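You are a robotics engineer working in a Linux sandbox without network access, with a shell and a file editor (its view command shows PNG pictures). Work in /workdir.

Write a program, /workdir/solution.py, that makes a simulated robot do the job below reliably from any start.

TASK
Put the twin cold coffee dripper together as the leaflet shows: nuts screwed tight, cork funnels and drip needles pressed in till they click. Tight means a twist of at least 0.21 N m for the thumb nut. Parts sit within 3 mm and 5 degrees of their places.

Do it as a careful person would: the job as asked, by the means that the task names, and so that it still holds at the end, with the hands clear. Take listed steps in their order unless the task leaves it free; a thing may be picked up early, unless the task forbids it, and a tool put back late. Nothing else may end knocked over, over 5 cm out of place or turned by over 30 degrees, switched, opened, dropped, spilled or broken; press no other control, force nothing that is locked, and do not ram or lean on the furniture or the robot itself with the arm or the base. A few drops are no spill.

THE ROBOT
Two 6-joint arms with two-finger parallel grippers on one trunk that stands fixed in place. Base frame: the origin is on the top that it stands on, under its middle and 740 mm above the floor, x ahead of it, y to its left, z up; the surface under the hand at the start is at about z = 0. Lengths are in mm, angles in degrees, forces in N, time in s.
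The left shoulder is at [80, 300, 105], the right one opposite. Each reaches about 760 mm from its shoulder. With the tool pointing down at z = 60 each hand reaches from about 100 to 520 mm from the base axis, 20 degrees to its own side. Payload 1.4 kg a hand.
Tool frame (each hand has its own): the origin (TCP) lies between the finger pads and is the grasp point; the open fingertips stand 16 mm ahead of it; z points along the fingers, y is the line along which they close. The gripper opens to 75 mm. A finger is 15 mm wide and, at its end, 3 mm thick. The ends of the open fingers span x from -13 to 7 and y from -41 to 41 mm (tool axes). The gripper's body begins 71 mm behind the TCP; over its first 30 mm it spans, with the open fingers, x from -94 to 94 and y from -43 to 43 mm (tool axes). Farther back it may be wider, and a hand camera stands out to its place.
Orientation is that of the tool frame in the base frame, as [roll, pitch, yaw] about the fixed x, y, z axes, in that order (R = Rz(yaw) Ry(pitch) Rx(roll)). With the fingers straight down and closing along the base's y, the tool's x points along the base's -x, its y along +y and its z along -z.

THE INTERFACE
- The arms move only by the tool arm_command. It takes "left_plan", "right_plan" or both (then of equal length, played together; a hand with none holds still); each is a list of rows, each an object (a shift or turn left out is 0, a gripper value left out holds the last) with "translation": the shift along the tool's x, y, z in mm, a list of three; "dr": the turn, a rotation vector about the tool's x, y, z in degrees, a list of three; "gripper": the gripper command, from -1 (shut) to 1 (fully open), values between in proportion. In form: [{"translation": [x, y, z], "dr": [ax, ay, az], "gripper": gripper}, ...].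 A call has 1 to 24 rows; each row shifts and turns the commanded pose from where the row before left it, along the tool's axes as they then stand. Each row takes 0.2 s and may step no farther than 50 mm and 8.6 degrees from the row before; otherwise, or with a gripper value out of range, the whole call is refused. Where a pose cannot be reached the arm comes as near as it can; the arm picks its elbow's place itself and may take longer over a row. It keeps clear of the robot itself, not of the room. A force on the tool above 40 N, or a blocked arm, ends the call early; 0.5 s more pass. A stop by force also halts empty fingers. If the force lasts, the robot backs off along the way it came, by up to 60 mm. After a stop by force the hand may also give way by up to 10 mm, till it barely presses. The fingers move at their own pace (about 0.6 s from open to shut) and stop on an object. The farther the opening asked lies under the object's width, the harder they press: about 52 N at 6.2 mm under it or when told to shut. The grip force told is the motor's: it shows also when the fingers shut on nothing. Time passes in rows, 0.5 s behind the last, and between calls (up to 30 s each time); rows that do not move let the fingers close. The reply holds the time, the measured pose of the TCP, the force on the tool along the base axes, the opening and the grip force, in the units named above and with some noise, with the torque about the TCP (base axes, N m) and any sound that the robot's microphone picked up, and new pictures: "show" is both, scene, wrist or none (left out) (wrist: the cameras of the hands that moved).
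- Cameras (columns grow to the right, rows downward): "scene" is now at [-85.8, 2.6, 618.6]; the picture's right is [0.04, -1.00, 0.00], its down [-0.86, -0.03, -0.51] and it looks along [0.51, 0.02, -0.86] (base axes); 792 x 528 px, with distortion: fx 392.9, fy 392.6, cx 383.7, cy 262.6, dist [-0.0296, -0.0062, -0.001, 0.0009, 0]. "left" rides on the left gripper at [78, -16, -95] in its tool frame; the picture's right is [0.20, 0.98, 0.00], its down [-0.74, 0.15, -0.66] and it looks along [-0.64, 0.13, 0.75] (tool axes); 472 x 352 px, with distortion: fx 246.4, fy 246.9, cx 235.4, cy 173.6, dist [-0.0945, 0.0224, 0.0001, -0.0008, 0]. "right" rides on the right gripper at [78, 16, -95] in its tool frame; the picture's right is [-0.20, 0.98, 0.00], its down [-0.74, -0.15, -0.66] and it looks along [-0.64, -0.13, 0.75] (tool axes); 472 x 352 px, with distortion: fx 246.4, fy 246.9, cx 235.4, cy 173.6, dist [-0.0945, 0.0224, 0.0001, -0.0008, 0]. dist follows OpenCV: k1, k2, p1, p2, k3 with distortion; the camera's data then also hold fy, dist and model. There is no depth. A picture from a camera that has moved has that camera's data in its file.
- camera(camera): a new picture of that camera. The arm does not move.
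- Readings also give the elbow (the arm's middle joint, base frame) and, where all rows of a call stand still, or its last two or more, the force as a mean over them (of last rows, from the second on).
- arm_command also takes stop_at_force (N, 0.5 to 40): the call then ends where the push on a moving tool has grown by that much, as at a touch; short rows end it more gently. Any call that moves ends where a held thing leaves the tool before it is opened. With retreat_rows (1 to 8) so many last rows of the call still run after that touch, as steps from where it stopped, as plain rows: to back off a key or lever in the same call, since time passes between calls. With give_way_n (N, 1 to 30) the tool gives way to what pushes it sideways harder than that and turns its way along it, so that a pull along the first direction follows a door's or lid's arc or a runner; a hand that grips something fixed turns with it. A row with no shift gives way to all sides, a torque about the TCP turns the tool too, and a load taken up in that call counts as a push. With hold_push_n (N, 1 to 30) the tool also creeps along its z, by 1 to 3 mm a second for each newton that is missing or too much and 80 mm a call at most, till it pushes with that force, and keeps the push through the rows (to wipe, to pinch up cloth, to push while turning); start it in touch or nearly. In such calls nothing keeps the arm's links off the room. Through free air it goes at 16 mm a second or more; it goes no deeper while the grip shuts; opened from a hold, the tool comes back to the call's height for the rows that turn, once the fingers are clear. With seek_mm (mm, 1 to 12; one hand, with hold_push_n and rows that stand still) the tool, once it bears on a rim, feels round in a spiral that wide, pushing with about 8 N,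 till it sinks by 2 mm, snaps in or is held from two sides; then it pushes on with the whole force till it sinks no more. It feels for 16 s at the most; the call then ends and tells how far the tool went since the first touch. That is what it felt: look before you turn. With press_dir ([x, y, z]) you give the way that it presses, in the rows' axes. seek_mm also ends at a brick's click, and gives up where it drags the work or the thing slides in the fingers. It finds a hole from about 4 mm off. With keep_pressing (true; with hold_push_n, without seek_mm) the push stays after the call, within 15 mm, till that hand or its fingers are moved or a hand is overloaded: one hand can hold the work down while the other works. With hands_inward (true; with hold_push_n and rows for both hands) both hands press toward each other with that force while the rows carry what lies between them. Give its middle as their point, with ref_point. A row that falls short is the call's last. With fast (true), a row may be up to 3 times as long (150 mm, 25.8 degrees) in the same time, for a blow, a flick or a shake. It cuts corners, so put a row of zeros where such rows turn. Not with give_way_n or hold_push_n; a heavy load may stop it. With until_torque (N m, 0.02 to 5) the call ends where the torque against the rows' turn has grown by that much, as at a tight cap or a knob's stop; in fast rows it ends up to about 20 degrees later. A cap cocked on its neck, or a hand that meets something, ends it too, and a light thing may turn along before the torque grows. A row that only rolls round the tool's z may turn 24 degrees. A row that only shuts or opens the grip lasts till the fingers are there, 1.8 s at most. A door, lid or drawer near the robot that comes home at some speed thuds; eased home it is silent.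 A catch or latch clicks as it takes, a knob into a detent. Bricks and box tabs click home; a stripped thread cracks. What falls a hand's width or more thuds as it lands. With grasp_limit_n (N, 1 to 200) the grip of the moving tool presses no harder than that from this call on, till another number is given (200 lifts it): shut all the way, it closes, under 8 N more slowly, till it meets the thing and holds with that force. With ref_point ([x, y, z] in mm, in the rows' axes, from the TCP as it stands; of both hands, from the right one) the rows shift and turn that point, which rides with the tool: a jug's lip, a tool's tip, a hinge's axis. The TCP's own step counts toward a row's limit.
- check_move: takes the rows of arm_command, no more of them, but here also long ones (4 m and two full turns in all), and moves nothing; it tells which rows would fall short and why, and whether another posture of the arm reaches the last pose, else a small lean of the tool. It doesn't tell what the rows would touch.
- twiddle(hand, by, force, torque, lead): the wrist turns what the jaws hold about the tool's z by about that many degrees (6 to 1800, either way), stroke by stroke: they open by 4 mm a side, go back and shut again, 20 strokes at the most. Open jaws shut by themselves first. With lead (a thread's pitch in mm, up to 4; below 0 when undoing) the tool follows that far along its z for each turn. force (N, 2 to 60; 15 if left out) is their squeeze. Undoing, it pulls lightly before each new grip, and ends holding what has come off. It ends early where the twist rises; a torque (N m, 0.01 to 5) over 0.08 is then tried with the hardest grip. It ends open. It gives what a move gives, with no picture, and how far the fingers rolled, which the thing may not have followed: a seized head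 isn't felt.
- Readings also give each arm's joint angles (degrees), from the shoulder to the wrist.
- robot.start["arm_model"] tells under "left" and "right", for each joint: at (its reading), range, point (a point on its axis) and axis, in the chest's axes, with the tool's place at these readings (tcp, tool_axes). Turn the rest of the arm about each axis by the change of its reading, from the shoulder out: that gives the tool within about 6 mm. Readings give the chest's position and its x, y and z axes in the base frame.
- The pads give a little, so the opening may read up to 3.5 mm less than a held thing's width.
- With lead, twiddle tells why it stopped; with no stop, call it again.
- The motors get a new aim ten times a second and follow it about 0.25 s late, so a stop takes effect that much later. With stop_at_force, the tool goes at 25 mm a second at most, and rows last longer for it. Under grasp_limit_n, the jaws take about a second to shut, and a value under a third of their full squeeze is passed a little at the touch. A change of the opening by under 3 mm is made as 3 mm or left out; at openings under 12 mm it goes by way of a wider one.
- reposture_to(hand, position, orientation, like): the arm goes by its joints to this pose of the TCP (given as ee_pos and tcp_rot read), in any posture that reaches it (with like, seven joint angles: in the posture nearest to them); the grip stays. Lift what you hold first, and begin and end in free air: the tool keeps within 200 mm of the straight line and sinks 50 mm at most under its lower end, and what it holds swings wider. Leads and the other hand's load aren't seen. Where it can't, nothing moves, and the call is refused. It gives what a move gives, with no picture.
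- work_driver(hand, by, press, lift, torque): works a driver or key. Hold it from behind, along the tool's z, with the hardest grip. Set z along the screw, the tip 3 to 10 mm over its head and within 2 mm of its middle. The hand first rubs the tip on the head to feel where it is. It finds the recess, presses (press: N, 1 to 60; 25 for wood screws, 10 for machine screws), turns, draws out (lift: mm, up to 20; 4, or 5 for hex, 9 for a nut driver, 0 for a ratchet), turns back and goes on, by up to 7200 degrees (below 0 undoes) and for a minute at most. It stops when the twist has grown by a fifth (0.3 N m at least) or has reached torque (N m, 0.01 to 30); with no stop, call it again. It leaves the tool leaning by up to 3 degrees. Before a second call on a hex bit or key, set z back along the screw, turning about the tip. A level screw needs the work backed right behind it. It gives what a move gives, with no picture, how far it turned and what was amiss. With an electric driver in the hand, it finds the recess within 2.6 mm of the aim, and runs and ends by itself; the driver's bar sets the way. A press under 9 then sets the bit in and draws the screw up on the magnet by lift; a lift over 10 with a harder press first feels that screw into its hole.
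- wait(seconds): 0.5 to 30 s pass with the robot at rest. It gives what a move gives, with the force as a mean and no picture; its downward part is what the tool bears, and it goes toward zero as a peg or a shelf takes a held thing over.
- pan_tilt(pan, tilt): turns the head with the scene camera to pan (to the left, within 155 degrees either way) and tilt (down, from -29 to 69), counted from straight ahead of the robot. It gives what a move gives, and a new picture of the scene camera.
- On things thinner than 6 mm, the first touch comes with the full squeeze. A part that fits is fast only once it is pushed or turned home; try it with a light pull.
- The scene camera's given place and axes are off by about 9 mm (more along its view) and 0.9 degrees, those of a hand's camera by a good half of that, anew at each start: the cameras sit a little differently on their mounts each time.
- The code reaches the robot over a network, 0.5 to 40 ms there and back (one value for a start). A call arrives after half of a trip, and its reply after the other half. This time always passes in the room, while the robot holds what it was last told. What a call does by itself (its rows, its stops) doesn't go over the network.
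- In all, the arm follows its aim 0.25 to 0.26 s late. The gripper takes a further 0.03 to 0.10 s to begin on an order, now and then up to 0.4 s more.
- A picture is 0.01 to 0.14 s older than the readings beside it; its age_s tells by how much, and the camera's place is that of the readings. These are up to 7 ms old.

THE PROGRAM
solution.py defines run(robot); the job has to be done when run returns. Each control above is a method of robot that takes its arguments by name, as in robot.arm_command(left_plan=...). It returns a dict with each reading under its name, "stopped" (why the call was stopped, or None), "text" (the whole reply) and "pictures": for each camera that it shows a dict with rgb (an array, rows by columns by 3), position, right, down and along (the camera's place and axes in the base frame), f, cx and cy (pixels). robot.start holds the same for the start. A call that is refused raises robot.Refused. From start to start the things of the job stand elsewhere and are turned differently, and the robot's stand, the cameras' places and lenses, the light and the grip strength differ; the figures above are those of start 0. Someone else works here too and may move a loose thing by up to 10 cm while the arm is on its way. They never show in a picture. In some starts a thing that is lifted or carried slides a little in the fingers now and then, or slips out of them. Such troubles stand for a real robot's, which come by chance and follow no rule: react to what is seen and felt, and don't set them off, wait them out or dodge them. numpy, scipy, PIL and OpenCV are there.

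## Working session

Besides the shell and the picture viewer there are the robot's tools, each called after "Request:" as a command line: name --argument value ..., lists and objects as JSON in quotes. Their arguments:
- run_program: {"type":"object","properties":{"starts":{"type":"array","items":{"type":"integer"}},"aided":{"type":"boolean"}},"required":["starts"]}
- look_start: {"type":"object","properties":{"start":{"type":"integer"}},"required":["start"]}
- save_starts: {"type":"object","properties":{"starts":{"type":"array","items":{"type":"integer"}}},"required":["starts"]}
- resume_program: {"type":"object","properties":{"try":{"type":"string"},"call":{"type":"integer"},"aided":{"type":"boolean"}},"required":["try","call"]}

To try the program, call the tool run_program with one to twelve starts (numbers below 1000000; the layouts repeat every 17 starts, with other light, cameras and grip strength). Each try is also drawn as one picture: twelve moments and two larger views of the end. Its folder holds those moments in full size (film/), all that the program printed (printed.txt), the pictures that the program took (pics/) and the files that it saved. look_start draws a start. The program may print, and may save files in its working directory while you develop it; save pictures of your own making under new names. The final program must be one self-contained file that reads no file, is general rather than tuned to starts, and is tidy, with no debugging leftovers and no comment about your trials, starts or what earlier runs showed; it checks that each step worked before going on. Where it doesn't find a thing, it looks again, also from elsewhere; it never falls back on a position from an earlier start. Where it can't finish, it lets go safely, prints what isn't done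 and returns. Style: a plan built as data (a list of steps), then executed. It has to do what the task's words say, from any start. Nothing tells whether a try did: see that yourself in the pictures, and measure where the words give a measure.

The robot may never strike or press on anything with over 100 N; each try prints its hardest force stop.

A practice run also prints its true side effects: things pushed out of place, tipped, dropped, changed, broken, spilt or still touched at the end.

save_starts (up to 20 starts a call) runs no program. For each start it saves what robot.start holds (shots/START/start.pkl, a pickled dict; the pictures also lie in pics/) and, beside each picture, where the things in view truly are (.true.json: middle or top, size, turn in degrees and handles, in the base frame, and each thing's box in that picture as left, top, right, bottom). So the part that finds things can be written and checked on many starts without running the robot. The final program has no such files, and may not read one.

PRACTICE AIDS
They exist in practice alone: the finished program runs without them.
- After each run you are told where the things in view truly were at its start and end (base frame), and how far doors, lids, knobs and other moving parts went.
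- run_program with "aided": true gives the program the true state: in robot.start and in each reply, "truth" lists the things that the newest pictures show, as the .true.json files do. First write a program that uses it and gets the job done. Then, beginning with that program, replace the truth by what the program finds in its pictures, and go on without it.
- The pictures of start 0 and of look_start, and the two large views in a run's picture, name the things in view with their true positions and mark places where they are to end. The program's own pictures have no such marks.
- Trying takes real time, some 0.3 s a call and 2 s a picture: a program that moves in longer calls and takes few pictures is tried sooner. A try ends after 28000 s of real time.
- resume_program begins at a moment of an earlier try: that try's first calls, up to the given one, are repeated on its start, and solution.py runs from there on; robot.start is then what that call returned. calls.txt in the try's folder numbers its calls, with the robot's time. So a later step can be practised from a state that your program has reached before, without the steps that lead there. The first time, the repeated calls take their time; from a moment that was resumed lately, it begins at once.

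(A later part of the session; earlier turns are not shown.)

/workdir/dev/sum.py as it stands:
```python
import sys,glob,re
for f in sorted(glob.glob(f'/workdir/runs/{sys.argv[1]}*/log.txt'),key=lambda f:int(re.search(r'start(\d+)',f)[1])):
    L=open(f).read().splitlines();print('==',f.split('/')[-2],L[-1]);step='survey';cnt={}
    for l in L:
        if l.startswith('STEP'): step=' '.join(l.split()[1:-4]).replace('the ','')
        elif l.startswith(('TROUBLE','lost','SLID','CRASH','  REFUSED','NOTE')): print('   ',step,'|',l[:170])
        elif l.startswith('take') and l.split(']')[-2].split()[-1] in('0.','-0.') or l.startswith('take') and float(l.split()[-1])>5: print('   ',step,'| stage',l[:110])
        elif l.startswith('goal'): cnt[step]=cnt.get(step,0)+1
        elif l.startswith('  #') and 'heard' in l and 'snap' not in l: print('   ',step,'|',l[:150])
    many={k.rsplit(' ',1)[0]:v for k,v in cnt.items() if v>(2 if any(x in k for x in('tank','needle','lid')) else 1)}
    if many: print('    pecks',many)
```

Request:
run_program --starts '[47,48,49,50,51,52,53,54,55,56]' --aided true

```text
start 47: the program ran to its end; ended at 1092 s after 515 calls; force stops 0; side effects: none; picture: runs/054_start47/film.png
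truly, at the start (base frame, mm): dripper shelf middle [245.0, 270.0, 17.0], turned -90.0 degrees; dripper leg middle [490.0, 320.0, 76.0], turned -90.0 degrees; coffee flask middle [191.0, 646.0, 36.0], turned -82.0 degrees; grounds cup middle [421.0, 526.0, 34.0], turned -170.0 degrees; mesh filter middle [296.0, 523.0, 30.0], turned -8.0 degrees; water tank middle [513.0, 605.0, 48.0], turned -169.0 degrees; tank lid middle [480.0, 399.0, 8.0], turned 105.0 degrees; dripper leg middle [490.0, 220.0, 76.0], turned -90.0 degrees; coffee flask middle [100.0, 83.0, 36.0], turned -38.0 degrees; grounds cup middle [136.0, 177.0, 34.0], turned 80.0 degrees; mesh filter middle [385.0, 53.0, 30.0], turned -177.0 degrees; water tank middle [607.0, -58.0, 48.0], turned 0.0 degrees; tank lid middle [505.0, -26.0, 8.0], turned -97.0 degrees; cork funnel middle [78.0, 484.0, 8.0], turned 118.0 degrees; thumb nut middle [156.0, 384.0, 8.0], turned 158.0 degrees; drip needle middle [230.0, 83.0, 52.0], turned 90.0 degrees
truly, at the end (base frame, mm): dripper shelf middle [370.0, 270.0, 131.0], turned -89.0 degrees; dripper leg middle [370.0, 385.0, 80.0], turned -90.0 degrees; coffee flask middle [371.0, 320.0, 55.0], turned -152.0 degrees; grounds cup middle [370.0, 319.0, 152.0], turned 162.0 degrees; water tank middle [371.0, 320.0, 226.0], turned 102.0 degrees; tank lid middle [372.0, 221.0, 275.0], turned 166.0 degrees; dripper leg middle [370.0, 155.0, 80.0], turned -90.0 degrees; coffee flask middle [370.0, 220.0, 55.0], turned 13.0 degrees; grounds cup middle [372.0, 220.0, 152.0], turned 112.0 degrees; water tank middle [372.0, 221.0, 226.0], turned 21.0 degrees; tank lid middle [371.0, 320.0, 275.0], turned -76.0 degrees; cork funnel middle [370.0, 220.0, 92.0],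 turned -11.0 degrees; thumb nut middle [370.0, 155.0, 144.0], turned 33.0 degrees; drip needle middle [371.0, 320.0, 256.0], turned 130.0 degrees; cork funnel middle [371.0, 320.0, 92.0], turned 166.0 degrees; thumb nut middle [370.0, 385.0, 144.0], turned -127.0 degrees

start 48: the program ran to its end; ended at 1158 s after 565 calls; force stops 0; side effects: none; picture: runs/054_start48/film.png
truly, at the start (base frame, mm): dripper shelf middle [245.0, 270.0, 17.0], turned -90.0 degrees; dripper leg middle [490.0, 320.0, 76.0], turned -90.0 degrees; coffee flask middle [321.0, 595.0, 36.0], turned 24.0 degrees; grounds cup middle [472.0, 596.0, 34.0], turned 162.0 degrees; mesh filter middle [253.0, 502.0, 30.0], turned 87.0 degrees; water tank middle [588.0, 541.0, 48.0], turned 108.0 degrees; tank lid middle [409.0, 469.0, 8.0], turned 70.0 degrees; dripper leg middle [490.0, 220.0, 76.0], turned -90.0 degrees; coffee flask middle [364.0, 56.0, 36.0], turned 1.0 degrees; grounds cup middle [343.0, -46.0, 34.0], turned -60.0 degrees; mesh filter middle [489.0, 141.0, 30.0], turned -91.0 degrees; water tank middle [451.0, 63.0, 48.0], turned -82.0 degrees; tank lid middle [149.0, -10.0, 8.0], turned 108.0 degrees; cork funnel middle [75.0, 496.0, 8.0], turned -133.0 degrees; thumb nut middle [308.0, 456.0, 8.0], turned 174.0 degrees; drip needle middle [230.0, 83.0, 52.0], turned 90.0 degrees
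truly, at the end (base frame, mm): dripper shelf middle [370.0, 270.0, 131.0], turned -89.0 degrees; dripper leg middle [370.0, 385.0, 80.0], turned -90.0 degrees; coffee flask middle [369.0, 221.0, 55.0], turned -37.0 degrees; grounds cup middle [371.0, 220.0, 152.0], turned 68.0 degrees; water tank middle [372.0, 220.0, 226.0], turned 114.0 degrees; tank lid middle [372.0, 220.0, 275.0], turned 92.0 degrees; dripper leg middle [370.0, 155.0, 80.0], turned -90.0 degrees; coffee flask middle [371.0, 320.0, 55.0], turned 21.0 degrees; grounds cup middle [368.0, 320.0, 152.0], turned 21.0 degrees; water tank middle [369.0, 320.0, 226.0], turned -61.0 degrees; tank lid middle [369.0, 320.0, 275.0], turned 172.0 degrees; cork funnel middle [371.0, 320.0, 92.0], turned 128.0 degrees; thumb nut middle [370.0, 385.0, 144.0], turned 149.0 degrees; drip needle middle [369.0, 320.0, 256.0], turned 150.0 degrees; cork funnel middle [369.0, 221.0, 92.0], turned -87.0 degrees; thumb nut middle [370.0, 155.0, 144.0], turned -6.0 degrees

start 49: the program ran to its end; ended at 273 s after 73 calls; force stops 0; side effects: none; picture: runs/054_start49/film.png
truly, at the start (base frame, mm): dripper shelf middle [245.0, 170.0, 17.0], turned -90.0 degrees; dripper leg middle [490.0, 220.0, 76.0], turned -90.0 degrees; coffee flask middle [185.0, 427.0, 36.0], turned -37.0 degrees; grounds cup middle [514.0, 551.0, 34.0], turned -114.0 degrees; mesh filter middle [266.0, 544.0, 30.0], turned 178.0 degrees; water tank middle [304.0, 373.0, 48.0], turned 159.0 degrees; tank lid middle [548.0, 437.0, 8.0], turned 160.0 degrees; dripper leg middle [490.0, 120.0, 76.0], turned -90.0 degrees; coffee flask middle [54.0, 100.0, 36.0], turned 1.0 degrees; grounds cup middle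 [368.0, -137.0, 34.0], turned 44.0 degrees; mesh filter middle [479.0, -15.0, 30.0], turned -82.0 degrees; water tank middle [553.0, -165.0, 48.0], turned 84.0 degrees; tank lid middle [352.0, -40.0, 8.0], turned -127.0 degrees; cork funnel middle [452.0, 442.0, 8.0], turned 168.0 degrees; thumb nut middle [166.0, 264.0, 8.0], turned 162.0 degrees; drip needle middle [230.0, -17.0, 52.0], turned 90.0 degrees
truly, at the end (base frame, mm): dripper shelf middle [245.0, 170.0, 17.0], turned -90.0 degrees; dripper leg middle [490.0, 220.0, 76.0], turned -90.0 degrees; coffee flask middle [370.0, 221.0, 55.0], turned -117.0 degrees; grounds cup middle [514.0, 551.0, 34.0], turned -114.0 degrees; mesh filter middle [266.0, 544.0, 30.0], turned 178.0 degrees; water tank middle [304.0, 373.0, 48.0], turned 159.0 degrees; tank lid middle [548.0, 437.0, 8.0], turned 160.0 degrees; dripper leg middle [490.0, 120.0, 76.0], turned -90.0 degrees; coffee flask middle [-6.0, 138.0, 36.0], turned 0.0 degrees; grounds cup middle [368.0, -137.0, 34.0], turned 44.0 degrees; mesh filter middle [479.0, -15.0, 30.0], turned -82.0 degrees; water tank middle [553.0, -165.0, 48.0], turned 84.0 degrees; tank lid middle [352.0, -40.0, 8.0], turned -127.0 degrees; cork funnel middle [452.0, 442.0, 8.0], turned 168.0 degrees; thumb nut middle [166.0, 264.0, 8.0], turned 162.0 degrees; drip needle middle [230.0, -17.0, 52.0], turned 90.0 degrees
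Stopped, because no flask is to be found. Not done: fit the right flask, fit the left cork, press the left cork, fit the right cork, press the right cork, fit the left leg, fit the right leg, fit the shelf, fit the left nut, tighten the left nut, fit the right nut, tighten the right nut, fit the left cup, fit the right cup, fit the left filter, fit the right filter, fit the left tank, fit the right tank, fit the left needle, press the left needle, fit the right needle, press the right needle, fit the left lid, fit the right lid.

start 50: the program ran to its end; ended at 1078 s after 508 calls; force stops 0; side effects: none; picture: runs/054_start50/film.png
truly, at the start (base frame, mm): dripper shelf middle [245.0, 270.0, 17.0], turned -90.0 degrees; dripper leg middle [490.0, 320.0, 76.0], turned -90.0 degrees; coffee flask middle [279.0, 643.0, 36.0], turned 8.0 degrees; grounds cup middle [119.0, 487.0, 34.0], turned 65.0 degrees; mesh filter middle [396.0, 480.0, 30.0], turned 103.0 degrees; water tank middle [481.0, 470.0, 48.0], turned -125.0 degrees; tank lid middle [500.0, 586.0, 8.0], turned 31.0 degrees; dripper leg middle [490.0, 220.0, 76.0], turned -90.0 degrees; coffee flask middle [134.0, -31.0, 36.0], turned 81.0 degrees; grounds cup middle [372.0, 64.0, 34.0], turned 167.0 degrees; mesh filter middle [236.0, -35.0, 30.0], turned 154.0 degrees; water tank middle [579.0, -7.0, 48.0], turned 132.0 degrees; tank lid middle [476.0, 147.0, 8.0], turned 161.0 degrees; cork funnel middle [309.0, 551.0, 8.0], turned -173.0 degrees; thumb nut middle [411.0, 550.0, 8.0], turned -92.0 degrees; drip needle middle [230.0, 83.0, 52.0], turned 90.0 degrees
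truly, at the end (base frame, mm): dripper shelf middle [370.0, 270.0, 131.0], turned -89.0 degrees; dripper leg middle [370.0, 385.0, 80.0], turned -91.0 degrees; coffee flask middle [370.0, 221.0, 55.0], turned -53.0 degrees; grounds cup middle [370.0, 320.0, 152.0], turned -35.0 degrees; water tank middle [370.0, 321.0, 226.0], turned -135.0 degrees; tank lid middle [370.0, 321.0, 275.0], turned -27.0 degrees; dripper leg middle [370.0, 155.0, 80.0], turned -90.0 degrees; coffee flask middle [370.0, 320.0, 55.0], turned 160.0 degrees; grounds cup middle [371.0, 221.0, 152.0], turned 116.0 degrees; water tank middle [371.0, 221.0, 226.0], turned 114.0 degrees; tank lid middle [371.0, 221.0, 275.0], turned -112.0 degrees; cork funnel middle [370.0, 221.0, 92.0], turned -174.0 degrees; thumb nut middle [370.0, 385.0, 144.0], turned -94.0 degrees; drip needle middle [370.0, 321.0, 256.0], turned 133.0 degrees; cork funnel middle [370.0, 320.0, 92.0], turned 93.0 degrees; thumb nut middle [370.0, 155.0, 144.0], turned -110.0 degrees

start 51: the program ran to its end; ended at 1319 s after 633 calls; force stops 0; side effects: none; picture: runs/054_start51/film.png
truly, at the start (base frame, mm): dripper shelf middle [245.0, -30.0, 17.0], turned -90.0 degrees; dripper leg middle [490.0, 20.0, 76.0], turned -90.0 degrees; coffee flask middle [113.0, -52.0, 36.0], turned -65.0 degrees; grounds cup middle [398.0, 277.0, 34.0], turned -13.0 degrees; mesh filter middle [231.0, 335.0, 30.0], turned 12.0 degrees; water tank middle [506.0, 275.0, 48.0], turned -175.0 degrees; tank lid middle [464.0, 172.0, 8.0], turned 104.0 degrees; dripper leg middle [490.0, -80.0, 76.0], turned -90.0 degrees; coffee flask middle [235.0, -333.0, 36.0], turned -85.0 degrees; grounds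 cup middle [339.0, -254.0, 34.0], turned -24.0 degrees; mesh filter middle [132.0, -232.0, 30.0], turned -8.0 degrees; water tank middle [653.0, -326.0, 48.0], turned -99.0 degrees; tank lid middle [477.0, -155.0, 8.0], turned -170.0 degrees; cork funnel middle [106.0, 101.0, 8.0], turned 166.0 degrees; thumb nut middle [200.0, 244.0, 8.0], turned -12.0 degrees; drip needle middle [230.0, -217.0, 52.0], turned 90.0 degrees
truly, at the end (base frame, mm): dripper shelf middle [369.0, -30.0, 131.0], turned -90.0 degrees; dripper leg middle [369.0, -145.0, 80.0], turned -90.0 degrees; coffee flask middle [371.0, 20.0, 55.0], turned -96.0 degrees; grounds cup middle [398.0, 277.0, 34.0], turned -13.0 degrees; mesh filter middle [231.0, 335.0, 30.0], turned 12.0 degrees; water tank middle [506.0, 275.0, 48.0], turned -175.0 degrees; tank lid middle [464.0, 172.0, 8.0], turned 104.0 degrees; dripper leg middle [370.0, 85.0, 80.0], turned -90.0 degrees; coffee flask middle [371.0, -80.0, 55.0], turned -17.0 degrees; grounds cup middle [339.0, -254.0, 34.0], turned -24.0 degrees; mesh filter middle [132.0, -232.0, 30.0], turned -8.0 degrees; water tank middle [653.0, -326.0, 48.0], turned -99.0 degrees; tank lid middle [477.0, -155.0, 8.0], turned -170.0 degrees; cork funnel middle [371.0, 20.0, 92.0], turned 114.0 degrees; thumb nut middle [370.0, 85.0, 144.0], turned -111.0 degrees; drip needle middle [230.0, -217.0, 52.0], turned 90.0 degrees
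Stopped, because the nut does not get tight. Not done: tighten the right nut, fit the left cup, fit the right cup, fit the left filter, fit the right filter, fit the left tank, fit the right tank, fit the left needle, press the left needle, fit the right needle, press the right needle, fit the left lid, fit the right lid.

start 52: the program ran to its end; ended at 1121 s after 526 calls; force stops 0; side effects: none; picture: runs/054_start52/film.png
truly, at the start (base frame, mm): dripper shelf middle [245.0, 70.0, 17.0], turned -90.0 degrees; dripper leg middle [490.0, 120.0, 76.0], turned -90.0 degrees; coffee flask middle [147.0, 184.0, 36.0], turned -118.0 degrees; grounds cup middle [475.0, 242.0, 34.0], turned -118.0 degrees; mesh filter middle [391.0, 309.0, 30.0], turned 91.0 degrees; water tank middle [492.0, 355.0, 48.0], turned 171.0 degrees; dripper leg middle [490.0, 20.0, 76.0], turned -90.0 degrees; coffee flask middle [131.0, -148.0, 36.0], turned -85.0 degrees; grounds cup middle [316.0, -143.0, 34.0], turned -120.0 degrees; mesh filter middle [425.0, -168.0, 30.0], turned -16.0 degrees; water tank middle [473.0, -77.0, 48.0], turned -8.0 degrees; tank lid middle [291.0, -237.0, 8.0], turned -163.0 degrees; cork funnel middle [284.0, 276.0, 8.0], turned 101.0 degrees; thumb nut middle [199.0, 304.0, 8.0], turned 66.0 degrees; drip needle middle [230.0, -117.0, 52.0], turned 90.0 degrees; cork funnel middle [619.0, -220.0, 8.0], turned -66.0 degrees
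truly, at the end (base frame, mm): dripper shelf middle [370.0, 70.0, 131.0], turned -89.0 degrees; dripper leg middle [370.0, 185.0, 80.0], turned -90.0 degrees; coffee flask middle [370.0, 21.0, 55.0], turned -148.0 degrees; grounds cup middle [371.0, 121.0, 152.0], turned -137.0 degrees; water tank middle [371.0, 121.0, 226.0], turned 142.0 degrees; tank lid middle [371.0, 121.0, 275.0], turned 82.0 degrees; dripper leg middle [370.0, -45.0, 80.0], turned -91.0 degrees; coffee flask middle [371.0, 120.0, 55.0], turned -27.0 degrees; grounds cup middle [371.0, 20.0, 152.0], turned -100.0 degrees; water tank middle [371.0, 19.0, 226.0], turned -28.0 degrees; tank lid middle [371.0, 19.0, 275.0], turned -163.0 degrees; cork funnel middle [371.0, 120.0, 92.0], turned 71.0 degrees; thumb nut middle [370.0, -45.0, 144.0], turned -48.0 degrees; drip needle middle [371.0, 121.0, 256.0], turned 129.0 degrees; cork funnel middle [370.0, 21.0, 92.0], turned -56.0 degrees; thumb nut middle [370.0, 185.0, 144.0], turned 25.0 degrees

start 53: the program ran to its end; ended at 1305 s after 588 calls; force stops 0; side effects: none; picture: runs/054_start53/film.png
truly, at the start (base frame, mm): dripper shelf middle [245.0, 70.0, 17.0], turned -90.0 degrees; dripper leg middle [490.0, 120.0, 76.0], turned -90.0 degrees; coffee flask middle [132.0, 145.0, 36.0], turned 112.0 degrees; grounds cup middle [560.0, 452.0, 34.0], turned -27.0 degrees; mesh filter middle [481.0, 207.0, 30.0], turned 110.0 degrees; water tank middle [289.0, 406.0, 48.0], turned -1.0 degrees; tank lid middle [273.0, 300.0, 8.0], turned -64.0 degrees; dripper leg middle [490.0, 20.0, 76.0], turned -90.0 degrees; coffee flask middle [673.0, -226.0, 36.0], turned 113.0 degrees; grounds cup middle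 [480.0, -226.0, 34.0], turned 100.0 degrees; mesh filter middle [576.0, -207.0, 30.0], turned 156.0 degrees; water tank middle [334.0, -258.0, 48.0], turned -173.0 degrees; tank lid middle [372.0, -126.0, 8.0], turned 105.0 degrees; cork funnel middle [166.0, 247.0, 8.0], turned -10.0 degrees; thumb nut middle [455.0, 301.0, 8.0], turned -140.0 degrees; drip needle middle [230.0, -117.0, 52.0], turned 90.0 degrees
truly, at the end (base frame, mm): dripper shelf middle [370.0, 70.0, 131.0], turned -90.0 degrees; dripper leg middle [370.0, 185.0, 80.0], turned -90.0 degrees; coffee flask middle [371.0, 120.0, 55.0], turned 122.0 degrees; grounds cup middle [372.0, 20.0, 152.0], turned -137.0 degrees; water tank middle [370.0, 120.0, 226.0], turned -61.0 degrees; tank lid middle [370.0, 121.0, 275.0], turned -115.0 degrees; dripper leg middle [370.0, -45.0, 80.0], turned -91.0 degrees; coffee flask middle [369.0, 19.0, 55.0], turned 162.0 degrees; grounds cup middle [370.0, 120.0, 152.0], turned 160.0 degrees; water tank middle [372.0, 20.0, 226.0], turned -123.0 degrees; tank lid middle [372.0, 21.0, 275.0], turned 104.0 degrees; cork funnel middle [371.0, 120.0, 92.0], turned -48.0 degrees; thumb nut middle [370.0, -45.0, 144.0], turned 147.0 degrees; drip needle middle [370.0, 120.0, 256.0], turned 120.0 degrees; cork funnel middle [369.0, 19.0, 92.0], turned -90.0 degrees; thumb nut middle [370.0, 185.0, 144.0], turned -68.0 degrees

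start 54: the program ran to its end; ended at 1055 s after 508 calls; force stops 0; side effects: none; picture: runs/054_start54/film.png
truly, at the start (base frame, mm): dripper shelf middle [245.0, 270.0, 17.0], turned -90.0 degrees; dripper leg middle [490.0, 320.0, 76.0], turned -90.0 degrees; coffee flask middle [464.0, 511.0, 36.0], turned -108.0 degrees; grounds cup middle [537.0, 651.0, 34.0], turned 123.0 degrees; mesh filter middle [361.0, 496.0, 30.0], turned 90.0 degrees; water tank middle [549.0, 530.0, 48.0], turned 88.0 degrees; tank lid middle [484.0, 407.0, 8.0], turned -155.0 degrees; dripper leg middle [490.0, 220.0, 76.0], turned -90.0 degrees; coffee flask middle [314.0, -58.0, 36.0], turned 2.0 degrees; grounds cup middle [407.0, -22.0, 34.0], turned -90.0 degrees; mesh filter middle [141.0, -57.0, 30.0], turned 78.0 degrees; water tank middle [485.0, 17.0, 48.0], turned 166.0 degrees; tank lid middle [610.0, -41.0, 8.0], turned 166.0 degrees; cork funnel middle [193.0, 475.0, 8.0], turned 160.0 degrees; drip needle middle [230.0, 83.0, 52.0], turned 90.0 degrees; cork funnel middle [392.0, 58.0, 8.0], turned 76.0 degrees
truly, at the end (base frame, mm): dripper shelf middle [370.0, 269.0, 131.0], turned -90.0 degrees; dripper leg middle [370.0, 385.0, 80.0], turned -90.0 degrees; coffee flask middle [371.0, 321.0, 55.0], turned -138.0 degrees; grounds cup middle [370.0, 218.0, 152.0], turned 55.0 degrees; water tank middle [371.0, 218.0, 226.0], turned 99.0 degrees; tank lid middle [372.0, 320.0, 275.0], turned -88.0 degrees; dripper leg middle [370.0, 155.0, 80.0], turned -90.0 degrees; coffee flask middle [370.0, 220.0, 55.0], turned 32.0 degrees; grounds cup middle [371.0, 319.0, 152.0], turned -49.0 degrees; water tank middle [372.0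, 320.0, 226.0], turned -163.0 degrees; tank lid middle [370.0, 217.0, 275.0], turned 177.0 degrees; cork funnel middle [371.0, 321.0, 92.0], turned 101.0 degrees; thumb nut middle [370.0, 155.0, 144.0], turned -121.0 degrees; drip needle middle [372.0, 320.0, 256.0], turned 130.0 degrees; cork funnel middle [370.0, 220.0, 92.0], turned -3.0 degrees; thumb nut middle [370.0, 385.0, 144.0], turned -168.0 degrees

start 55: the program ran to its end; ended at 1193 s after 566 calls; force stops 0; side effects: none; picture: runs/054_start55/film.png
truly, at the start (base frame, mm): dripper shelf middle [245.0, -80.0, 17.0], turned -90.0 degrees; dripper leg middle [490.0, -30.0, 76.0], turned -90.0 degrees; coffee flask middle [274.0, 268.0, 36.0], turned 177.0 degrees; grounds cup middle [497.0, 208.0, 34.0], turned -56.0 degrees; mesh filter middle [482.0, 76.0, 30.0], turned -47.0 degrees; water tank middle [660.0, 225.0, 48.0], turned 151.0 degrees; tank lid middle [389.0, 198.0, 8.0], turned 87.0 degrees; dripper leg middle [490.0, -130.0, 76.0], turned -90.0 degrees; coffee flask middle [167.0, -215.0, 36.0], turned 7.0 degrees; grounds cup middle [380.0, -333.0, 34.0], turned -174.0 degrees; mesh filter middle [668.0, -372.0, 30.0], turned 4.0 degrees; water tank middle [479.0, -393.0, 48.0], turned 137.0 degrees; tank lid middle [482.0, -277.0, 8.0], turned 91.0 degrees; cork funnel middle [147.0, 57.0, 8.0], turned -114.0 degrees; thumb nut middle [148.0, 136.0, 8.0], turned -143.0 degrees; drip needle middle [230.0, -267.0, 52.0], turned 90.0 degrees
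truly, at the end (base frame, mm): dripper shelf middle [370.0, -80.0, 131.0], turned -89.0 degrees; dripper leg middle [370.0, -195.0, 80.0], turned -90.0 degrees; coffee flask middle [371.0, -30.0, 55.0], turned 117.0 degrees; grounds cup middle [371.0, -130.0, 152.0], turned -116.0 degrees; water tank middle [371.0, -129.0, 226.0], turned 90.0 degrees; tank lid middle [371.0, -129.0, 275.0], turned 46.0 degrees; dripper leg middle [370.0, 35.0, 80.0], turned -90.0 degrees; coffee flask middle [369.0, -129.0, 55.0], turned 37.0 degrees; grounds cup middle [370.0, -30.0, 152.0], turned -124.0 degrees; water tank middle [370.0, -30.0, 226.0], turned -164.0 degrees; tank lid middle [370.0, -29.0, 275.0], turned 120.0 degrees; cork funnel middle [371.0, -30.0, 92.0], turned -95.0 degrees; thumb nut middle [370.0, 35.0, 144.0], turned -173.0 degrees; drip needle middle [370.0, -30.0, 256.0], turned 110.0 degrees; cork funnel middle [369.0, -129.0, 92.0], turned 128.0 degrees; thumb nut middle [370.0, -195.0, 144.0], turned 33.0 degrees

start 56: the program ran to its end; ended at 1143 s after 544 calls; force stops 0; side effects: none; picture: runs/054_start56/film.png
truly, at the start (base frame, mm): dripper shelf middle [245.0, 270.0, 17.0], turned -90.0 degrees; dripper leg middle [490.0, 320.0, 76.0], turned -90.0 degrees; coffee flask middle [131.0, 473.0, 36.0], turned -120.0 degrees; grounds cup middle [317.0, 470.0, 34.0], turned 31.0 degrees; mesh filter middle [567.0, 651.0, 30.0], turned -126.0 degrees; water tank middle [486.0, 585.0, 48.0], turned -97.0 degrees; tank lid middle [406.0, 470.0, 8.0], turned -89.0 degrees; dripper leg middle [490.0, 220.0, 76.0], turned -90.0 degrees; coffee flask middle [359.0, -44.0, 36.0], turned 30.0 degrees; grounds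 cup middle [387.0, 54.0, 34.0], turned 128.0 degrees; mesh filter middle [299.0, 46.0, 30.0], turned -25.0 degrees; water tank middle [588.0, -4.0, 48.0], turned -177.0 degrees; tank lid middle [480.0, 44.0, 8.0], turned 106.0 degrees; cork funnel middle [275.0, 566.0, 8.0], turned -76.0 degrees; thumb nut middle [489.0, 483.0, 8.0], turned 27.0 degrees; drip needle middle [230.0, 83.0, 52.0], turned 90.0 degrees
truly, at the end (base frame, mm): dripper shelf middle [370.0, 269.0, 131.0], turned -90.0 degrees; dripper leg middle [370.0, 385.0, 80.0], turned -91.0 degrees; coffee flask middle [371.0, 321.0, 55.0], turned 159.0 degrees; grounds cup middle [371.0, 219.0, 152.0], turned 31.0 degrees; water tank middle [371.0, 319.0, 226.0], turned 164.0 degrees; tank lid middle [371.0, 219.0, 275.0], turned -68.0 degrees; dripper leg middle [370.0, 155.0, 80.0], turned -90.0 degrees; coffee flask middle [371.0, 220.0, 55.0], turned 21.0 degrees; grounds cup middle [371.0, 319.0, 152.0], turned 149.0 degrees; water tank middle [372.0, 219.0, 226.0], turned 164.0 degrees; tank lid middle [372.0, 319.0, 275.0], turned 137.0 degrees; cork funnel middle [371.0, 321.0, 92.0], turned 165.0 degrees; thumb nut middle [370.0, 155.0, 144.0], turned -51.0 degrees; drip needle middle [371.0, 319.0, 256.0], turned 131.0 degrees; cork funnel middle [371.0, 220.0, 92.0], turned 137.0 degrees; thumb nut middle [370.0, 385.0, 144.0], turned 97.0 degrees
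```

```bash
cd /workdir; python3 dev/sum.py 054 | cut -c1-200; python3 /tmp/bias.py 054
```

```text
== 054_start47 END sim 1092.0 real 1757 cpu 78 rss 334
    fit right nut state_215.pkl | lost nut [151.83 389.01  -0.  ]
    fit right nut state_215.pkl | stage take nut [151.51 293.25  -0.  ] left 32.89 20.0 40.0 to [140. 600.   0.] 0.0
== 054_start48 END sim 1158.0 real 1875 cpu 90 rss 334
    fit right cork state_80.pkl | stage take cork [632.29  18.48  -0.  ] left 30.06 46.0 -0.0 to [140. 600.   0.] 0.0
    fit right tank state_396.pkl | SLID [  5.88  -1.43 -32.82] 31.98
    fit right tank state_396.pkl | TROUBLE fit the right tank the tank has slid in the fingers
    fit right lid state_516.pkl | SLID [-0.56 -0.24  4.3 ] 26.09
    fit right lid state_516.pkl | TROUBLE fit the right lid the lid has slid in the fingers
    fit right lid state_531.pkl | SLID [ 2.17 -0.43  0.17] 30.95
    fit right lid state_531.pkl | TROUBLE fit the right lid the lid has slid in the fingers
    fit right lid state_531.pkl | SLID [ 1.61 -1.46 -3.36] 53.39
== 054_start49 END sim 272.8 real 326 cpu 58 rss 340
    fit right flask state_39.pkl | lost flask [50.28 89.57 -0.  ]
    fit right flask state_39.pkl | TROUBLE fit the right flask no flask is to be found
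== 054_start50 END sim 1078.0 real 1722 cpu 85 rss 333
    fit right nut state_206.pkl | stage take nut [161.08 265.18   0.  ] left 35.28 20.0 20.0 to [260. 560.   0.] 0.0
    fit right lid state_467.pkl | stage take lid [486.14 136.46   0.  ] left 42.11 0.0 -100.0 to [160. 560.   0.] 0.0
== 054_start51 END sim 1318.8 real 2329 cpu 84 rss 328
    fit shelf state_157.pkl | SLID [-0.    1.75 -4.88] 56.76
    fit shelf state_157.pkl | TROUBLE fit the shelf the shelf has slid in the fingers
    fit right nut state_277.pkl | stage take nut [310.09 235.95  -0.  ] right 41.41 38.0 60.0 to [ 460. -320.    0.] 0.0
    fit right nut state_277.pkl |   #288 arm_command right t=599.3 real=6.6 rows=23 F=[-0.1, 0.4, 1.7] w=0.0 {'stopped': 'stopped in row 23 (right hand): the held thing left the tool; 
    fit right nut state_277.pkl | TROUBLE fit the right nut the right arm was stopped in row 23 (right hand): the held thing left the tool; the commanded pose is now the measured one
    fit right nut state_277.pkl | lost nut [ 396.31 -330.06  109.01]
    fit right nut state_290.pkl | SLID [-3.47 -1.11  1.25] 11.43
    fit right nut state_290.pkl | TROUBLE fit the right nut the nut has slid in the fingers
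    tighten right nut state_321.pkl | TROUBLE tighten the right nut the nut does not get tight
    tighten right nut state_387.pkl | TROUBLE tighten the right nut the nut does not get tight
    tighten right nut state_416.pkl | TROUBLE tighten the right nut the nut does not get tight
    tighten right nut state_444.pkl | TROUBLE tighten the right nut the nut does not get tight
    tighten right nut state_444.pkl | lost nut [ 370.89 -140.52  136.  ]
    tighten right nut state_472.pkl | stage take nut [ 370.35 -141.61  133.12] right 45.14 10.0 -100.73 to [220. 200.   0.] 0.0
    tighten right nut state_472.pkl | SLID [0.02 0.07 3.29] 9.79
    tighten right nut state_472.pkl | TROUBLE tighten the right nut the nut has slid in the fingers
    tighten right nut state_505.pkl | SLID [-2.27 -0.67  4.23] 21.15
    tighten right nut state_505.pkl | TROUBLE tighten the right nut the nut has slid in the fingers
    tighten right nut state_522.pkl | TROUBLE tighten the right nut the nut does not get tight
    tighten right nut state_603.pkl | TROUBLE tighten the right nut the nut does not get tight
    pecks {'fit right flask': 2, 'fit left nut': 3}
== 054_start52 END sim 1121.3 real 1713 cpu 79 rss 328
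    fit right cork state_77.pkl | stage take cork [ 613.97 -218.27   -0.  ] right 37.97 38.0 -0.0 to [ 480. -260.    0.] 0.0
== 054_start53 END sim 1304.7 real 1949 cpu 103 rss 334
    fit right flask state_38.pkl | lost flask [ 669.88 -224.86    0.  ]
    fit right flask state_38.pkl | lost flask [ 665.26 -224.14    0.  ]
    fit left cork state_92.pkl | TROUBLE fit the left cork the left arm fell short
    pecks {'fit right flask': 2}
== 054_start54 END sim 1054.5 real 1655 cpu 86 rss 332
    fit right flask state_37.pkl | lost flask [322.6  -56.24  -0.  ]
== 054_start55 END sim 1193.4 real 1868 cpu 81 rss 332
    fit right cork state_90.pkl | lost cork [ 301.05 -349.05   -0.  ]
    pecks {'fit left nut': 4, 'fit left needle': 3}
== 054_start56 END sim 1143.2 real 1768 cpu 93 rss 342
    fit left flask state_29.pkl | TROUBLE fit the left flask the flask sits askew
    fit left flask state_47.pkl | stage take flask [362.34 327.13  20.36] left 48.56 13.0 -0.11 to [140. 540.   0.] 0.0
    pecks {'fit left needle': 3}
flask 20 abs [0.3 0.3] rel [0.3 0.3] along/across [0.18 0.28] sd [0.94 0.56]
cork 9 abs [0.78 0.33] rel [ 0.   -0.11] along/across [ 0.   -0.09] sd [0.47 0.33]
leg 18 abs [0. 0.] rel [0. 0.] along/across [0. 0.] sd [0. 0.]
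shelf 9 abs [ 0.22 -0.11] rel [ 0.22 -0.11] along/across [-0.11  0.44] sd [0.74 0.5 ]
nut 9 abs [0. 0.] rel [0. 0.] along/across [0. 0.] sd [0. 0.]
cup 16 abs [ 0.12 -0.19] rel [-0.12 -0.06] along/across [-0.23  0.15] sd [1.03 0.82]
filter 16 abs [ 0.69 -0.06] rel [0.56 0.12] along/across [0.71 0.14] sd [1.05 0.56]
tank 16 abs [-0.25 -0.12] rel [-0.38  0.06] along/across [-0.37 -0.07] sd [0.9  0.35]
needle 8 abs [-0.25  0.25] rel [0.25 0.5 ] along/across [0.08 0.55] sd [0.39 0.53]
lid 16 abs [0.94 0.12] rel [1.19 0.25] along/across [1.18 0.12] sd [0.59 1.03]
final shelf 9 [-0.11 -0.22] [0.31 0.42] [0. 0. 0. 1. 1. 1.]
final leg 18 [-0.06  0.  ] [0.23 0.  ] [0. 0. 0. 0. 0. 1.]
final flask 19 [0.37 0.32] [0.74 0.57] [1.   1.41 1.41 1.41 1.41 1.41]
final cup 16 [ 0.62 -0.25] [0.93 0.75] [1.41 1.41 2.   2.   2.   2.  ]
final filter 6 [0.83 0.17] [1.07 0.9 ] [1.   1.   1.41 1.41 2.24 2.24]
final tank 16 [1. 0.] [0.87 0.87] [2.   2.   2.   2.24 2.24 2.24]
final lid 16 [0.94 0.12] [0.9  1.11] [2.   2.   2.24 2.24 2.24 3.  ]
final cork 16 [0.44 0.25] [0.7  0.56] [1.   1.   1.41 1.41 1.41 1.41]
final nut 12 [0. 0.] [0. 0.] [0. 0. 0. 0. 0. 0.]
final needle 8 [0.5  0.12] [0.87 0.6 ] [1.   1.   1.   1.41 1.41 2.  ]
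```

```bash
cd /workdir; cat /tmp/bias.py; awk '/^STEP fit the right cup/,/^STEP fit the left filter/' runs/054_start54/log.txt | cut -c1-220
```

```text
import glob,re,sys,numpy as np,collections
Y0=[-30,70,70,270,-80,270,-230,170,70,270,20,-30,70,270,270,170,270]
HOLD={'flask':None,'cork':'flask','leg':None,'shelf':None,'nut':'leg','cup':'shelf','filter':'cup','tank':'cup','needle':'tank','lid':'tank'}
A=collections.defaultdict(list);F=collections.defaultdict(list)
for f in sorted(sum([glob.glob(f'runs/{p}_start*/log.txt') for p in sys.argv[1:]],[])):
    y0=Y0[int(re.search(r'start(\d+)',f)[1])%17];L=open(f).read().split('\n');pos={};head=0
    for i,l in enumerate(L):
        if l.startswith('bring'): head=float(l.split()[-1])
        if l.startswith('VERIFY'):
            m=re.match(r'VERIFY \w+ the (left |right |)(\w+)',l);side,kind=m[1].strip(),m[2]
            t=next((x for x in L[i+1:i+3] if 'truth' in x),None)
            if not t: continue
            c=np.array(eval(re.search(r'\[.*?\]',t)[0]));s={'left':1,'right':-1,'':0}[side]
            d=c[:2]-[370,y0+s*(115 if kind in('leg','nut') else 50)]
            if np.abs(d).max()>6: continue
            pos[kind,side]=d;h=HOLD[kind];hd=np.zeros(2) if h is None else pos.get((h,'' if h=='shelf' else side))
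            if hd is None: continue
            r=d-hd;a=np.radians(head);A[kind].append([*d,*r,r@[np.cos(a),np.sin(a)],r@[-np.sin(a),np.cos(a)]])
        if l.startswith('FINAL'):
            for k,c,t in eval(l[6:]):
                if k in HOLD and abs(c[0]-370)<8 and (c[2]>50):
                    dy=c[1]-y0;dy=dy-np.sign(dy)*(0 if k=='shelf' else 115 if k in('leg','nut') else 50)
                    if abs(dy)<8: F[k].append([c[0]-370,dy,np.hypot(c[0]-370,dy)])
np.set_printoptions(precision=2,suppress=True)
for k,v in A.items(): v=np.array(v);print(k,len(v),'abs',v[:,:2].mean(0),'rel',v[:,2:4].mean(0),'along/across',v[:,4:].mean(0),'sd',v[:,4:].std(0))
for k,v in F.items(): v=np.array(v);print('final',k,len(v),v[:,:2].mean(0),v[:,:2].std(0),np.sort(v[:,2])[-6:])
STEP fit the right cup state_308.pkl sim 682.7 real 1074
take cup [535.34 660.05   0.  ] left 21.46 42.0 60.0 to [376.   227.16 118.  ] 0.0
route 2 [ 29.58  29.29  63.26  45.47 -18.73 -22.65]
  #309 arm_command left t=687.2 real=5.0 rows=14 F=[-3.5, -1.7, -2.9] w=75.1 
review cup [535.34 660.05   0.  ] [-3.96  2.    0.  ] 0.7
   pic v097_approach.jpg
  #310 arm_command left t=689.5 real=3.0 rows=8 F=[-4.8, -3.1, -0.8] w=75.1 
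review cup [531.38 662.05   0.  ] [ 0.02 -0.9   0.  ] 0.61
pinpoint [ 1.06  2.69 -1.66]
   pic v098_look.jpg
   truth cup [537.0, 651.0, 34.0] [0.0, 68.0] tilt 0 yaw 123.0 | believed-true [-4.53 12.84] -1.7 tilt 0.0
  #311 arm_command left t=691.0 real=1.7 rows=4 F=[5.4, 2.5, 1.8] w=75.1 
settle [-1.86  0.48  9.45] [5.4, 2.5, 1.8]
  #312 arm_command left t=691.8 real=0.8 rows=1 F=[-3.9, -4.3, -0.7] w=75.1 
settle [-1.85  0.13 -0.03] [-3.9, -4.3, -0.7]
  #313 arm_command left t=692.5 real=0.8 rows=1 F=[-5.7, -3.9, -0.9] w=75.1 
settle [-1.01 -0.01 -4.92] [-5.7, -3.9, -0.9]
  #314 arm_command left t=693.2 real=0.8 rows=1 F=[0.1, 0.2, 0.4] w=75.1 
  #315 arm_command left t=694.9 real=2.3 rows=5 F=[-4.0, -2.6, -0.1] w=53.5 
gripped 53.5 [ 0.69 -0.22 -1.11  0.04  0.11 -0.3 ]
  #316 arm_command left t=697.6 real=5.0 rows=11 F=[3.8, 2.9, 1.0] w=53.5 
inhand [ 1.55 -0.11 -0.1   0.29  1.86 -0.01] 129.04 [ 1.57 -0.21  0.44  0.39  4.04 -0.03] 121.45
   truth cup [498.0, 592.0, 133.0] [99.0, 168.0] tilt 1 yaw 123.0 | believed-true [-1.55  9.41] 0.0 tilt 1.4
   pic v099_inhand.jpg
bring 29.23 -9.24
route 4 [-17.07 -22.07 105.11  51.77  -3.87  -5.14]
  #317 arm_command left t=702.4 real=6.6 rows=19 F=[0.8, 1.3, 0.6] w=53.5 
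inhand [ 0.98 -0.04  0.37  0.03  0.86 -0.  ] 128.17 [ 1.84  0.12  1.32 -0.28  3.72  0.02] 112.74
   truth cup [344.0, 224.0, 204.0] [169.0, 239.0] tilt 1 yaw 54.0 | believed-true [4.08 7.68] 0.5 tilt 1.0
   pic v100_inhand.jpg
  #318 arm_command left t=704.7 real=3.4 rows=8 F=[-1.1, 0.0, 0.5] w=53.5 
inhand [ 1.26 -0.05  0.33  0.09  0.99 -0.  ] 124.26 [-0.6   0.06  1.3   0.2   3.87 -0.02] 110.36
   truth cup [366.0, 219.0, 180.0] [145.0, 214.0] tilt 1 yaw 54.0 | believed-true [4.55 8.71] 0.4 tilt 0.9
   pic v101_inhand.jpg
locate [-0.66  0.38 -0.41  0.03  0.22  0.15] 0.8 {('leg', -115.0): array([-0.12,  0.66]), ('shelf', 0.0): array([-0.55,  0.24])}
   pic v102_seat.jpg
goal [0. 0. 0.] [-1.13  0.6  -0.4   0.03  0.22  0.24]
  #319 arm_command left t=706.5 real=2.2 rows=4 F=[0.2, -0.1, -0.6] w=53.5 
poise [-5.96  0.9  -4.18]
  #320 arm_command left t=707.8 real=1.9 rows=4 F=[0.5, -0.5, 0.8] w=53.5 
poise [-1.47 -0.29  1.18]
  #321 arm_command left t=709.1 real=1.5 rows=4 F=[0.7, -1.2, 1.5] w=53.5 
poise [-0.59 -0.02  0.95]
  #322 arm_command left t=710.3 real=1.4 rows=3 F=[3.0, -1.5, 1.6] w=53.5 
lower [-0.09  0.11  9.84  0.16  0.21 -0.02] 12 14.5
  #323 arm_command left t=711.4 real=1.9 rows=3 F=[1.3, -1.2, 2.8] w=53.5 
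lower [ 0.93 -0.41  0.08 -0.08 -0.46 -0.06] -2.0 3.0
  #324 arm_command left t=712.1 real=2.0 rows=1 F=[0.2, -1.3, 0.4] w=53.5 
  #325 arm_command left t=713.6 real=2.0 rows=4 F=[0.3, -0.5, 0.6] w=75.1 
  #326 arm_command left t=716.4 real=3.4 rows=11 F=[0.5, 0.8, -0.9] w=75.1 
locate [-0.21 -0.74 -1.2   0.05 -0.01  0.03] 0.82 {('leg', -115.0): array([-0.21,  0.58]), ('shelf', 0.0): array([-0.45, -0.56])}
   pic v103_seat.jpg
VERIFY fit the right cup [-0.84 -0.85  0.12 -0.57  0.44  0.  ] 0.56 0.57
   pic v104_verify.jpg
   truth cup [370.0, 219.0, 152.0] [118.0, 186.0] tilt 0 yaw 54.0 | believed-true [6.   8.16] 0.0 tilt 0.0
STEP fit the left filter state_326.pkl sim 716.4 real 1122
```

```bash
cd /workdir; awk '/^STEP fit the right nut state_290/,/^STEP tighten the right nut state_387/' runs/054_start51/log.txt | grep -v "^  #" | cut -c1-200 | head -120
```

```text
STEP fit the right nut state_290.pkl sim 601.7 real 966
search ['nut'] [ 396.25 -330.06   15.  ]
route 3 [  18.62   -8.12  108.31   67.21   25.03 -109.42]
found nut [ 379.55 -316.83    0.  ] 0.84
   pic v089_search.jpg
take nut [ 379.55 -316.83    0.  ] right 52.41 22.0 30.0 to [ 370.89 -140.52  142.  ] 0.0
route 2 [-10.67  -5.36 109.88  56.68 -15.34 -45.1 ]
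review nut [ 379.55 -316.83    0.  ] [-0.62  0.95  0.  ] 0.39
review lid [ 475.24 -151.2     0.  ] [-0.13 -4.03  0.  ] 0.68
review cup [ 339.33 -251.11    0.  ] [-1.28  0.82  0.  ] 0.67
   pic v090_approach.jpg
review nut [ 378.93 -315.88    0.  ] [-4.43  0.31  0.  ] 0.26
pinpoint [0.13 0.8  0.08]
   pic v091_look.jpg
   truth nut [370.0, 85.0, 144.0] [136.0, 152.0] tilt 0 yaw -114.0 | believed-true [   9.06 -400.07] -135.9 tilt 0.0
settle [ 2.11 -0.27  4.62] [-0.4, 0.0, 0.5]
settle [ 0.17  0.79 -1.76] [-2.8, 0.4, 1.3]
gripped 26.9 [-0.15  0.   -1.86 -0.21  0.05 -0.22]
inhand [ 1.91 -0.42 -0.69 -0.04  2.01 -0.01] 27.31 [-0.01  0.06  0.04  0.03 11.41 -0.01] 32.88
   truth nut [370.0, 85.0, 144.0] [136.0, 152.0] tilt 0 yaw -114.0 | believed-true [ -21.78 -414.38] -41.0 tilt 1.5
   pic v092_inhand.jpg
bring 29.39 19.27
route 1 [27.87  4.03 82.06 70.02  1.94  1.49]
inhand [-2.13  0.05 -1.76 -0.21 -1.12 -0.  ] 22.81 [-1.77  0.12  0.93  0.05 11.79 -0.02] 34.24
   truth nut [370.0, 85.0, 144.0] [136.0, 152.0] tilt 0 yaw -114.0 | believed-true [ -11.21 -229.49] 49.5 tilt 0.5
   pic v093_inhand.jpg
SLID [-3.47 -1.11  1.25] 11.43
TROUBLE fit the right nut the nut has slid in the fingers
bring 22.7 -10.72
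route 1 [ -5.82 -19.96 124.98  39.18   1.59  -2.44]
inhand [ 2.04 -0.01 -0.93  0.07  1.04 -0.  ] 31.96 [ 2.02  0.03 -1.    0.05  2.93 -0.  ] 31.11
   truth nut [370.0, 85.0, 144.0] [136.0, 152.0] tilt 0 yaw -114.0 | believed-true [ -22.9  -415.22] -30.7 tilt 0.9
   pic v094_inhand.jpg
inhand [ 0.18  0.16  0.11  0.01 -0.63 -0.01] 35.14 [ 0.    0.25  0.17 -0.03  2.91 -0.01] 33.34
   truth nut [370.0, 85.0, 144.0] [136.0, 152.0] tilt 0 yaw -114.0 | believed-true [  30.13 -425.66] -109.0 tilt 0.3
   pic v095_inhand.jpg
poise [-0.58 -0.8   2.21]
lower [ 3.92 -0.5   3.   -0.22 -0.93 -0.12] -5 -1.5
STEP fit the right nut state_306.pkl sim 637.1 real 1015
take nut [ 403.97 -340.5     0.  ] right 55.13 22.0 -10.73 to [ 370.89 -140.52  142.  ] 0.0
route 2 [ -6.81  -3.49 108.64  50.97   0.32  -2.89]
review nut [ 403.97 -340.5     0.  ] [ 0.   -2.01  0.  ] 0.39
review lid [ 475.1  -155.22    0.  ] [0.73 1.58 0.  ] 0.72
   pic v096_approach.jpg
review nut [ 403.97 -342.51    0.  ] [-4.14  1.81  0.  ] 0.29
pinpoint [-0.42  0.25  0.62]
   pic v097_look.jpg
   truth nut [370.0, 85.0, 144.0] [136.0, 152.0] tilt 0 yaw -114.0 | believed-true [  33.55 -427.26] -135.4 tilt 0.0
settle [ 1.03 -0.42  5.14] [0.9, 0.7, 1.7]
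settle [0.49 0.57 0.23] [-0.6, 0.4, 2.6]
gripped 26.9 [ 0.27 -0.36 -0.35  0.11  0.32  0.1 ]
inhand [ 2.22 -0.4  -1.58 -0.08  2.4  -0.01] 24.74 [-2.01 -0.01  0.97 -0.03 13.54  0.01] 36.91
   truth nut [370.0, 85.0, 144.0] [136.0, 152.0] tilt 0 yaw -114.0 | believed-true [   0.56 -421.13] -42.9 tilt 1.7
   pic v098_inhand.jpg
bring 29.38 19.27
route 2 [27.9   3.79 82.01 70.03  1.99  1.51]
inhand [-1.96  0.13 -2.09 -0.14 -2.5  -0.01] 22.12 [-0.04 -0.06 -0.21  0.02 10.59 -0.  ] 35.4
   truth nut [370.0, 85.0, 144.0] [136.0, 152.0] tilt 0 yaw -114.0 | believed-true [ -11.25 -231.33] 48.9 tilt 0.1
   pic v099_inhand.jpg
inhand [ 0.14 -0.18  0.   -0.07  1.88  0.  ] 23.73 [ 1.76 -0.29 -1.79  0.06 11.83 -0.02] 33.04
   truth nut [370.0, 85.0, 144.0] [136.0, 152.0] tilt 0 yaw -114.0 | believed-true [  -1.61 -226.67] 28.9 tilt 0.2
   pic v100_inhand.jpg
locate [-1.29  0.66  0.1  -0.16  0.3   0.11] 0.83 {('flask', -50.0): array([ 1.22, -0.13])}
   pic v101_seat.jpg
goal [0. 0. 0.] [-1.1   0.43  0.1  -0.16  0.3   0.24]
poise [-2.09 -1.61  2.13]
poise [-0.42 -0.21 -0.2 ]
lower [-0.17 -0.41  8.41 -0.09  0.28  0.01] 10 12.5
lower [-0.06 -0.18  0.71 -0.18  0.46  0.01] 4 9.0
locate [-1.21  0.83  0.17 -0.13  0.23  0.2 ] 0.83 {('flask', -50.0): array([ 1.18, -0.06])}
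   pic v102_seat.jpg
VERIFY fit the right nut [ -0.27  -0.63 -10.09  -0.25  -3.37  -0.  ] 0.45 0.54
   pic v103_verify.jpg
   truth nut [370.0, 85.0, 144.0] [136.0, 152.0] tilt 0 yaw -114.0 | believed-true [   0.89 -225.52] 6.0 tilt 0.0
STEP tighten the right nut state_321.pkl sim 662.8 real 1053
stroke right 78.35 22.0 100.0 140.0
route 1 [ 20.76   4.08  82.29  77.19 -23.29 -84.12]
locate [-0.27  1.3  -0.45 -0.29  0.52  0.14] 0.82 {('leg', -115.0): array([-0.22, -1.28]), ('shelf', 0.0): array([-0.98, -0.43])}
   pic v104_seat.jpg
settle [-0.65  0.19  3.04] [1.5, -0.8, 1.6]
settle [-0.84  0.07 -1.23] [2.0, -0.2, 0.9]
twist 140.0 -0.02 [ 0.08  0.74 -0.47  0.68  0.29 -0.08] [0.03, -0.03, 0.01] 26.6
twist 280.0 0.0 [ 0.1   0.88 -0.95  1.12  0.11 -0.02] [0.04, -0.01, 0.03] 26.1
twist 420.0 -0.01 [ 0.16  0.55 -0.55  0.81  0.11  0.14] [0.05, 0.01, 0.01] 26.9
twist 560.0 0.01 [ 0.08  0.63 -0.43  0.65  0.02 -0.11] [0.06, -0.01, 0.04] 26.6
twist 700.0 -0.01 [ 0.06  0.69 -0.71  0.94 -0.06 -0.  ] [0.06, -0.01, 0.01] 26.1
twist 840.0 0.01 [-0.03  0.95 -0.99  1.02 -0.25 -0.35] [0.06, -0.02, 0.04] 26.7
twist 980.0 0.0 [ 0.06  0.82 -0.71  0.98  0.13 -0.14] [0.05, -0.06, 0.04] 26.7
twist 1120.0 0.01 [ 0.06  0.63 -0.39  0.55  0.11 -0.15] [0.07, -0.04, 0.05] 26.1
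twist 1260.0 -0.01 [-0.09  0.44 -0.25  0.54 -0.26 -0.21] [0.03, -0.03, 0.03] 26.7
twist 1400.0 -0.02 [ 0.18  0.61 -0.42  0.66  0.02 -0.1 ] [0.07, -0.03, 0.01] 26.9
twist 1540.0 -0.04 [-0.05  0.41 -0.19  0.53 -0.03 -0.18] [0.04, 0.0, -0.01] 26.1
twist 1680.0 -0.02 [ 0.01  0.77 -0.53  0.76 -0.02 -0.03] [0.04, -0.01, 0.01] 26.6
twist 1820.0 0.02 [-0.05  0.64 -0.32  0.45 -0.02 -0.35] [0.03, -0.07, 0.05] 26.9
twist 1960.0 0.01 [-0.15  0.63 -0.15  0.43 -0.51 -0.3 ] [0.02, -0.07, 0.04] 26.1
twist 2040.0 0.02 [-0.25 -0.06  0.57 -0.08 -0.07 -0.12] [0.02, 0.08, 0.05] 26.6
twist 2064.0 -0.02 [-0.09  0.38  0.05  0.4  -0.06 -0.24] [0.04, -0.04, 0.01] 26.6
twist 2088.0 -0.02 [ 0.03  0.56 -0.06  0.41 -0.14 -0.17] [0.03, 0.0, 0.02] 26.6
twist 2100.0 -0.04 [ 0.07  0.53  0.01  0.39 -0.06 -0.  ] [0.05, -0.02, 0.0] 26.6
twist 2124.0 -0.02 [ 0.01  0.07  0.5  -0.15  0.66 -0.03] [0.01, 0.09, 0.01] 26.9
twist 2148.0 0.0 [-0.08  0.07  0.51 -0.2   0.2  -0.31] [0.0, 0.07, 0.04] 26.9
twist 2172.0 0.02 [-0.08 -0.13  0.74 -0.45  0.28 -0.16] [-0.03, 0.05, 0.06] 26.9
twist 2196.0 0.0 [-0.16  0.64 -0.16  0.44 -0.18 -0.12] [0.01, -0.06, 0.04] 26.9
twist 2220.0 -0.01 [-0.04  0.69 -0.25  0.52 -0.02 -0.09] [0.05, 0.01, 0.03] 26.9
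twist 2240.0 -0.02 [-0.11  0.79 -0.34  0.64 -0.32 -0.39] [0.08, 0.0, 0.02] 26.9
twist 2264.0 -0.04 [-0.03 -0.03  0.5  -0.19  0.51  0.08] [-0.02, 0.04, 0.0] 26.2
twist 2288.0 -0.01 [-0.15 -0.02  0.48 -0.08  0.2  -0.1 ] [0.02, 0.07, 0.03] 26.2
twist 2312.0 0.0 [-0.2  -0.18  0.69 -0.32  0.07 -0.18] [-0.02, 0.07, 0.04] 26.2
twist 2336.0 -0.02 [-0.16  0.49 -0.09  0.41 -0.19 -0.23] [0.07, -0.04, 0.02] 26.2
twist 2360.0 -0.02 [ 0.04  0.44  0.    0.38 -0.   -0.05] [0.03, 0.03, 0.02] 26.2
twist 2380.0 -0.02 [-0.18  0.61 -0.21  0.51 -0.4  -0.42] [0.04, 0.0, 0.01] 26.2
twist 2404.0 0.02 [-0.17 -0.07  0.72 -0.38  0.38 -0.04] [0.02, 0.06, 0.05] 26.6
twist 2428.0 -0.02 [-0.13 -0.01  0.63 -0.29  0.08 -0.25] [-0.02, 0.07, 0.02] 26.6
twist 2452.0 0.0 [-0.27  0.1   0.48 -0.18  0.01 -0.16] [-0.06, 0.11, 0.04] 26.6
twist 2476.0 0.02 [-0.05  0.7  -0.32  0.72  0.04 -0.19] [0.05, -0.07, 0.06] 26.6
twist 2500.0 -0.02 [ 0.03  0.66 -0.18  0.59  0.11  0.1 ] [0.0, -0.03, 0.02] 26.6
twist 2520.0 -0.02 [ 0.01  1.03 -0.66  0.93 -0.11 -0.39] [0.04, 0.01, 0.02] 26.6
twist 2544.0 -0.02 [-0.3  -0.31  0.94 -0.37  0.24 -0.43] [0.05, -0.02, 0.01] 26.9
twist 2568.0 0.02 [-0.24 -0.54  1.16 -0.5   0.24 -0.13] [0.01, 0.02, 0.06] 26.9
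TROUBLE tighten the right nut the nut does not get tight
```

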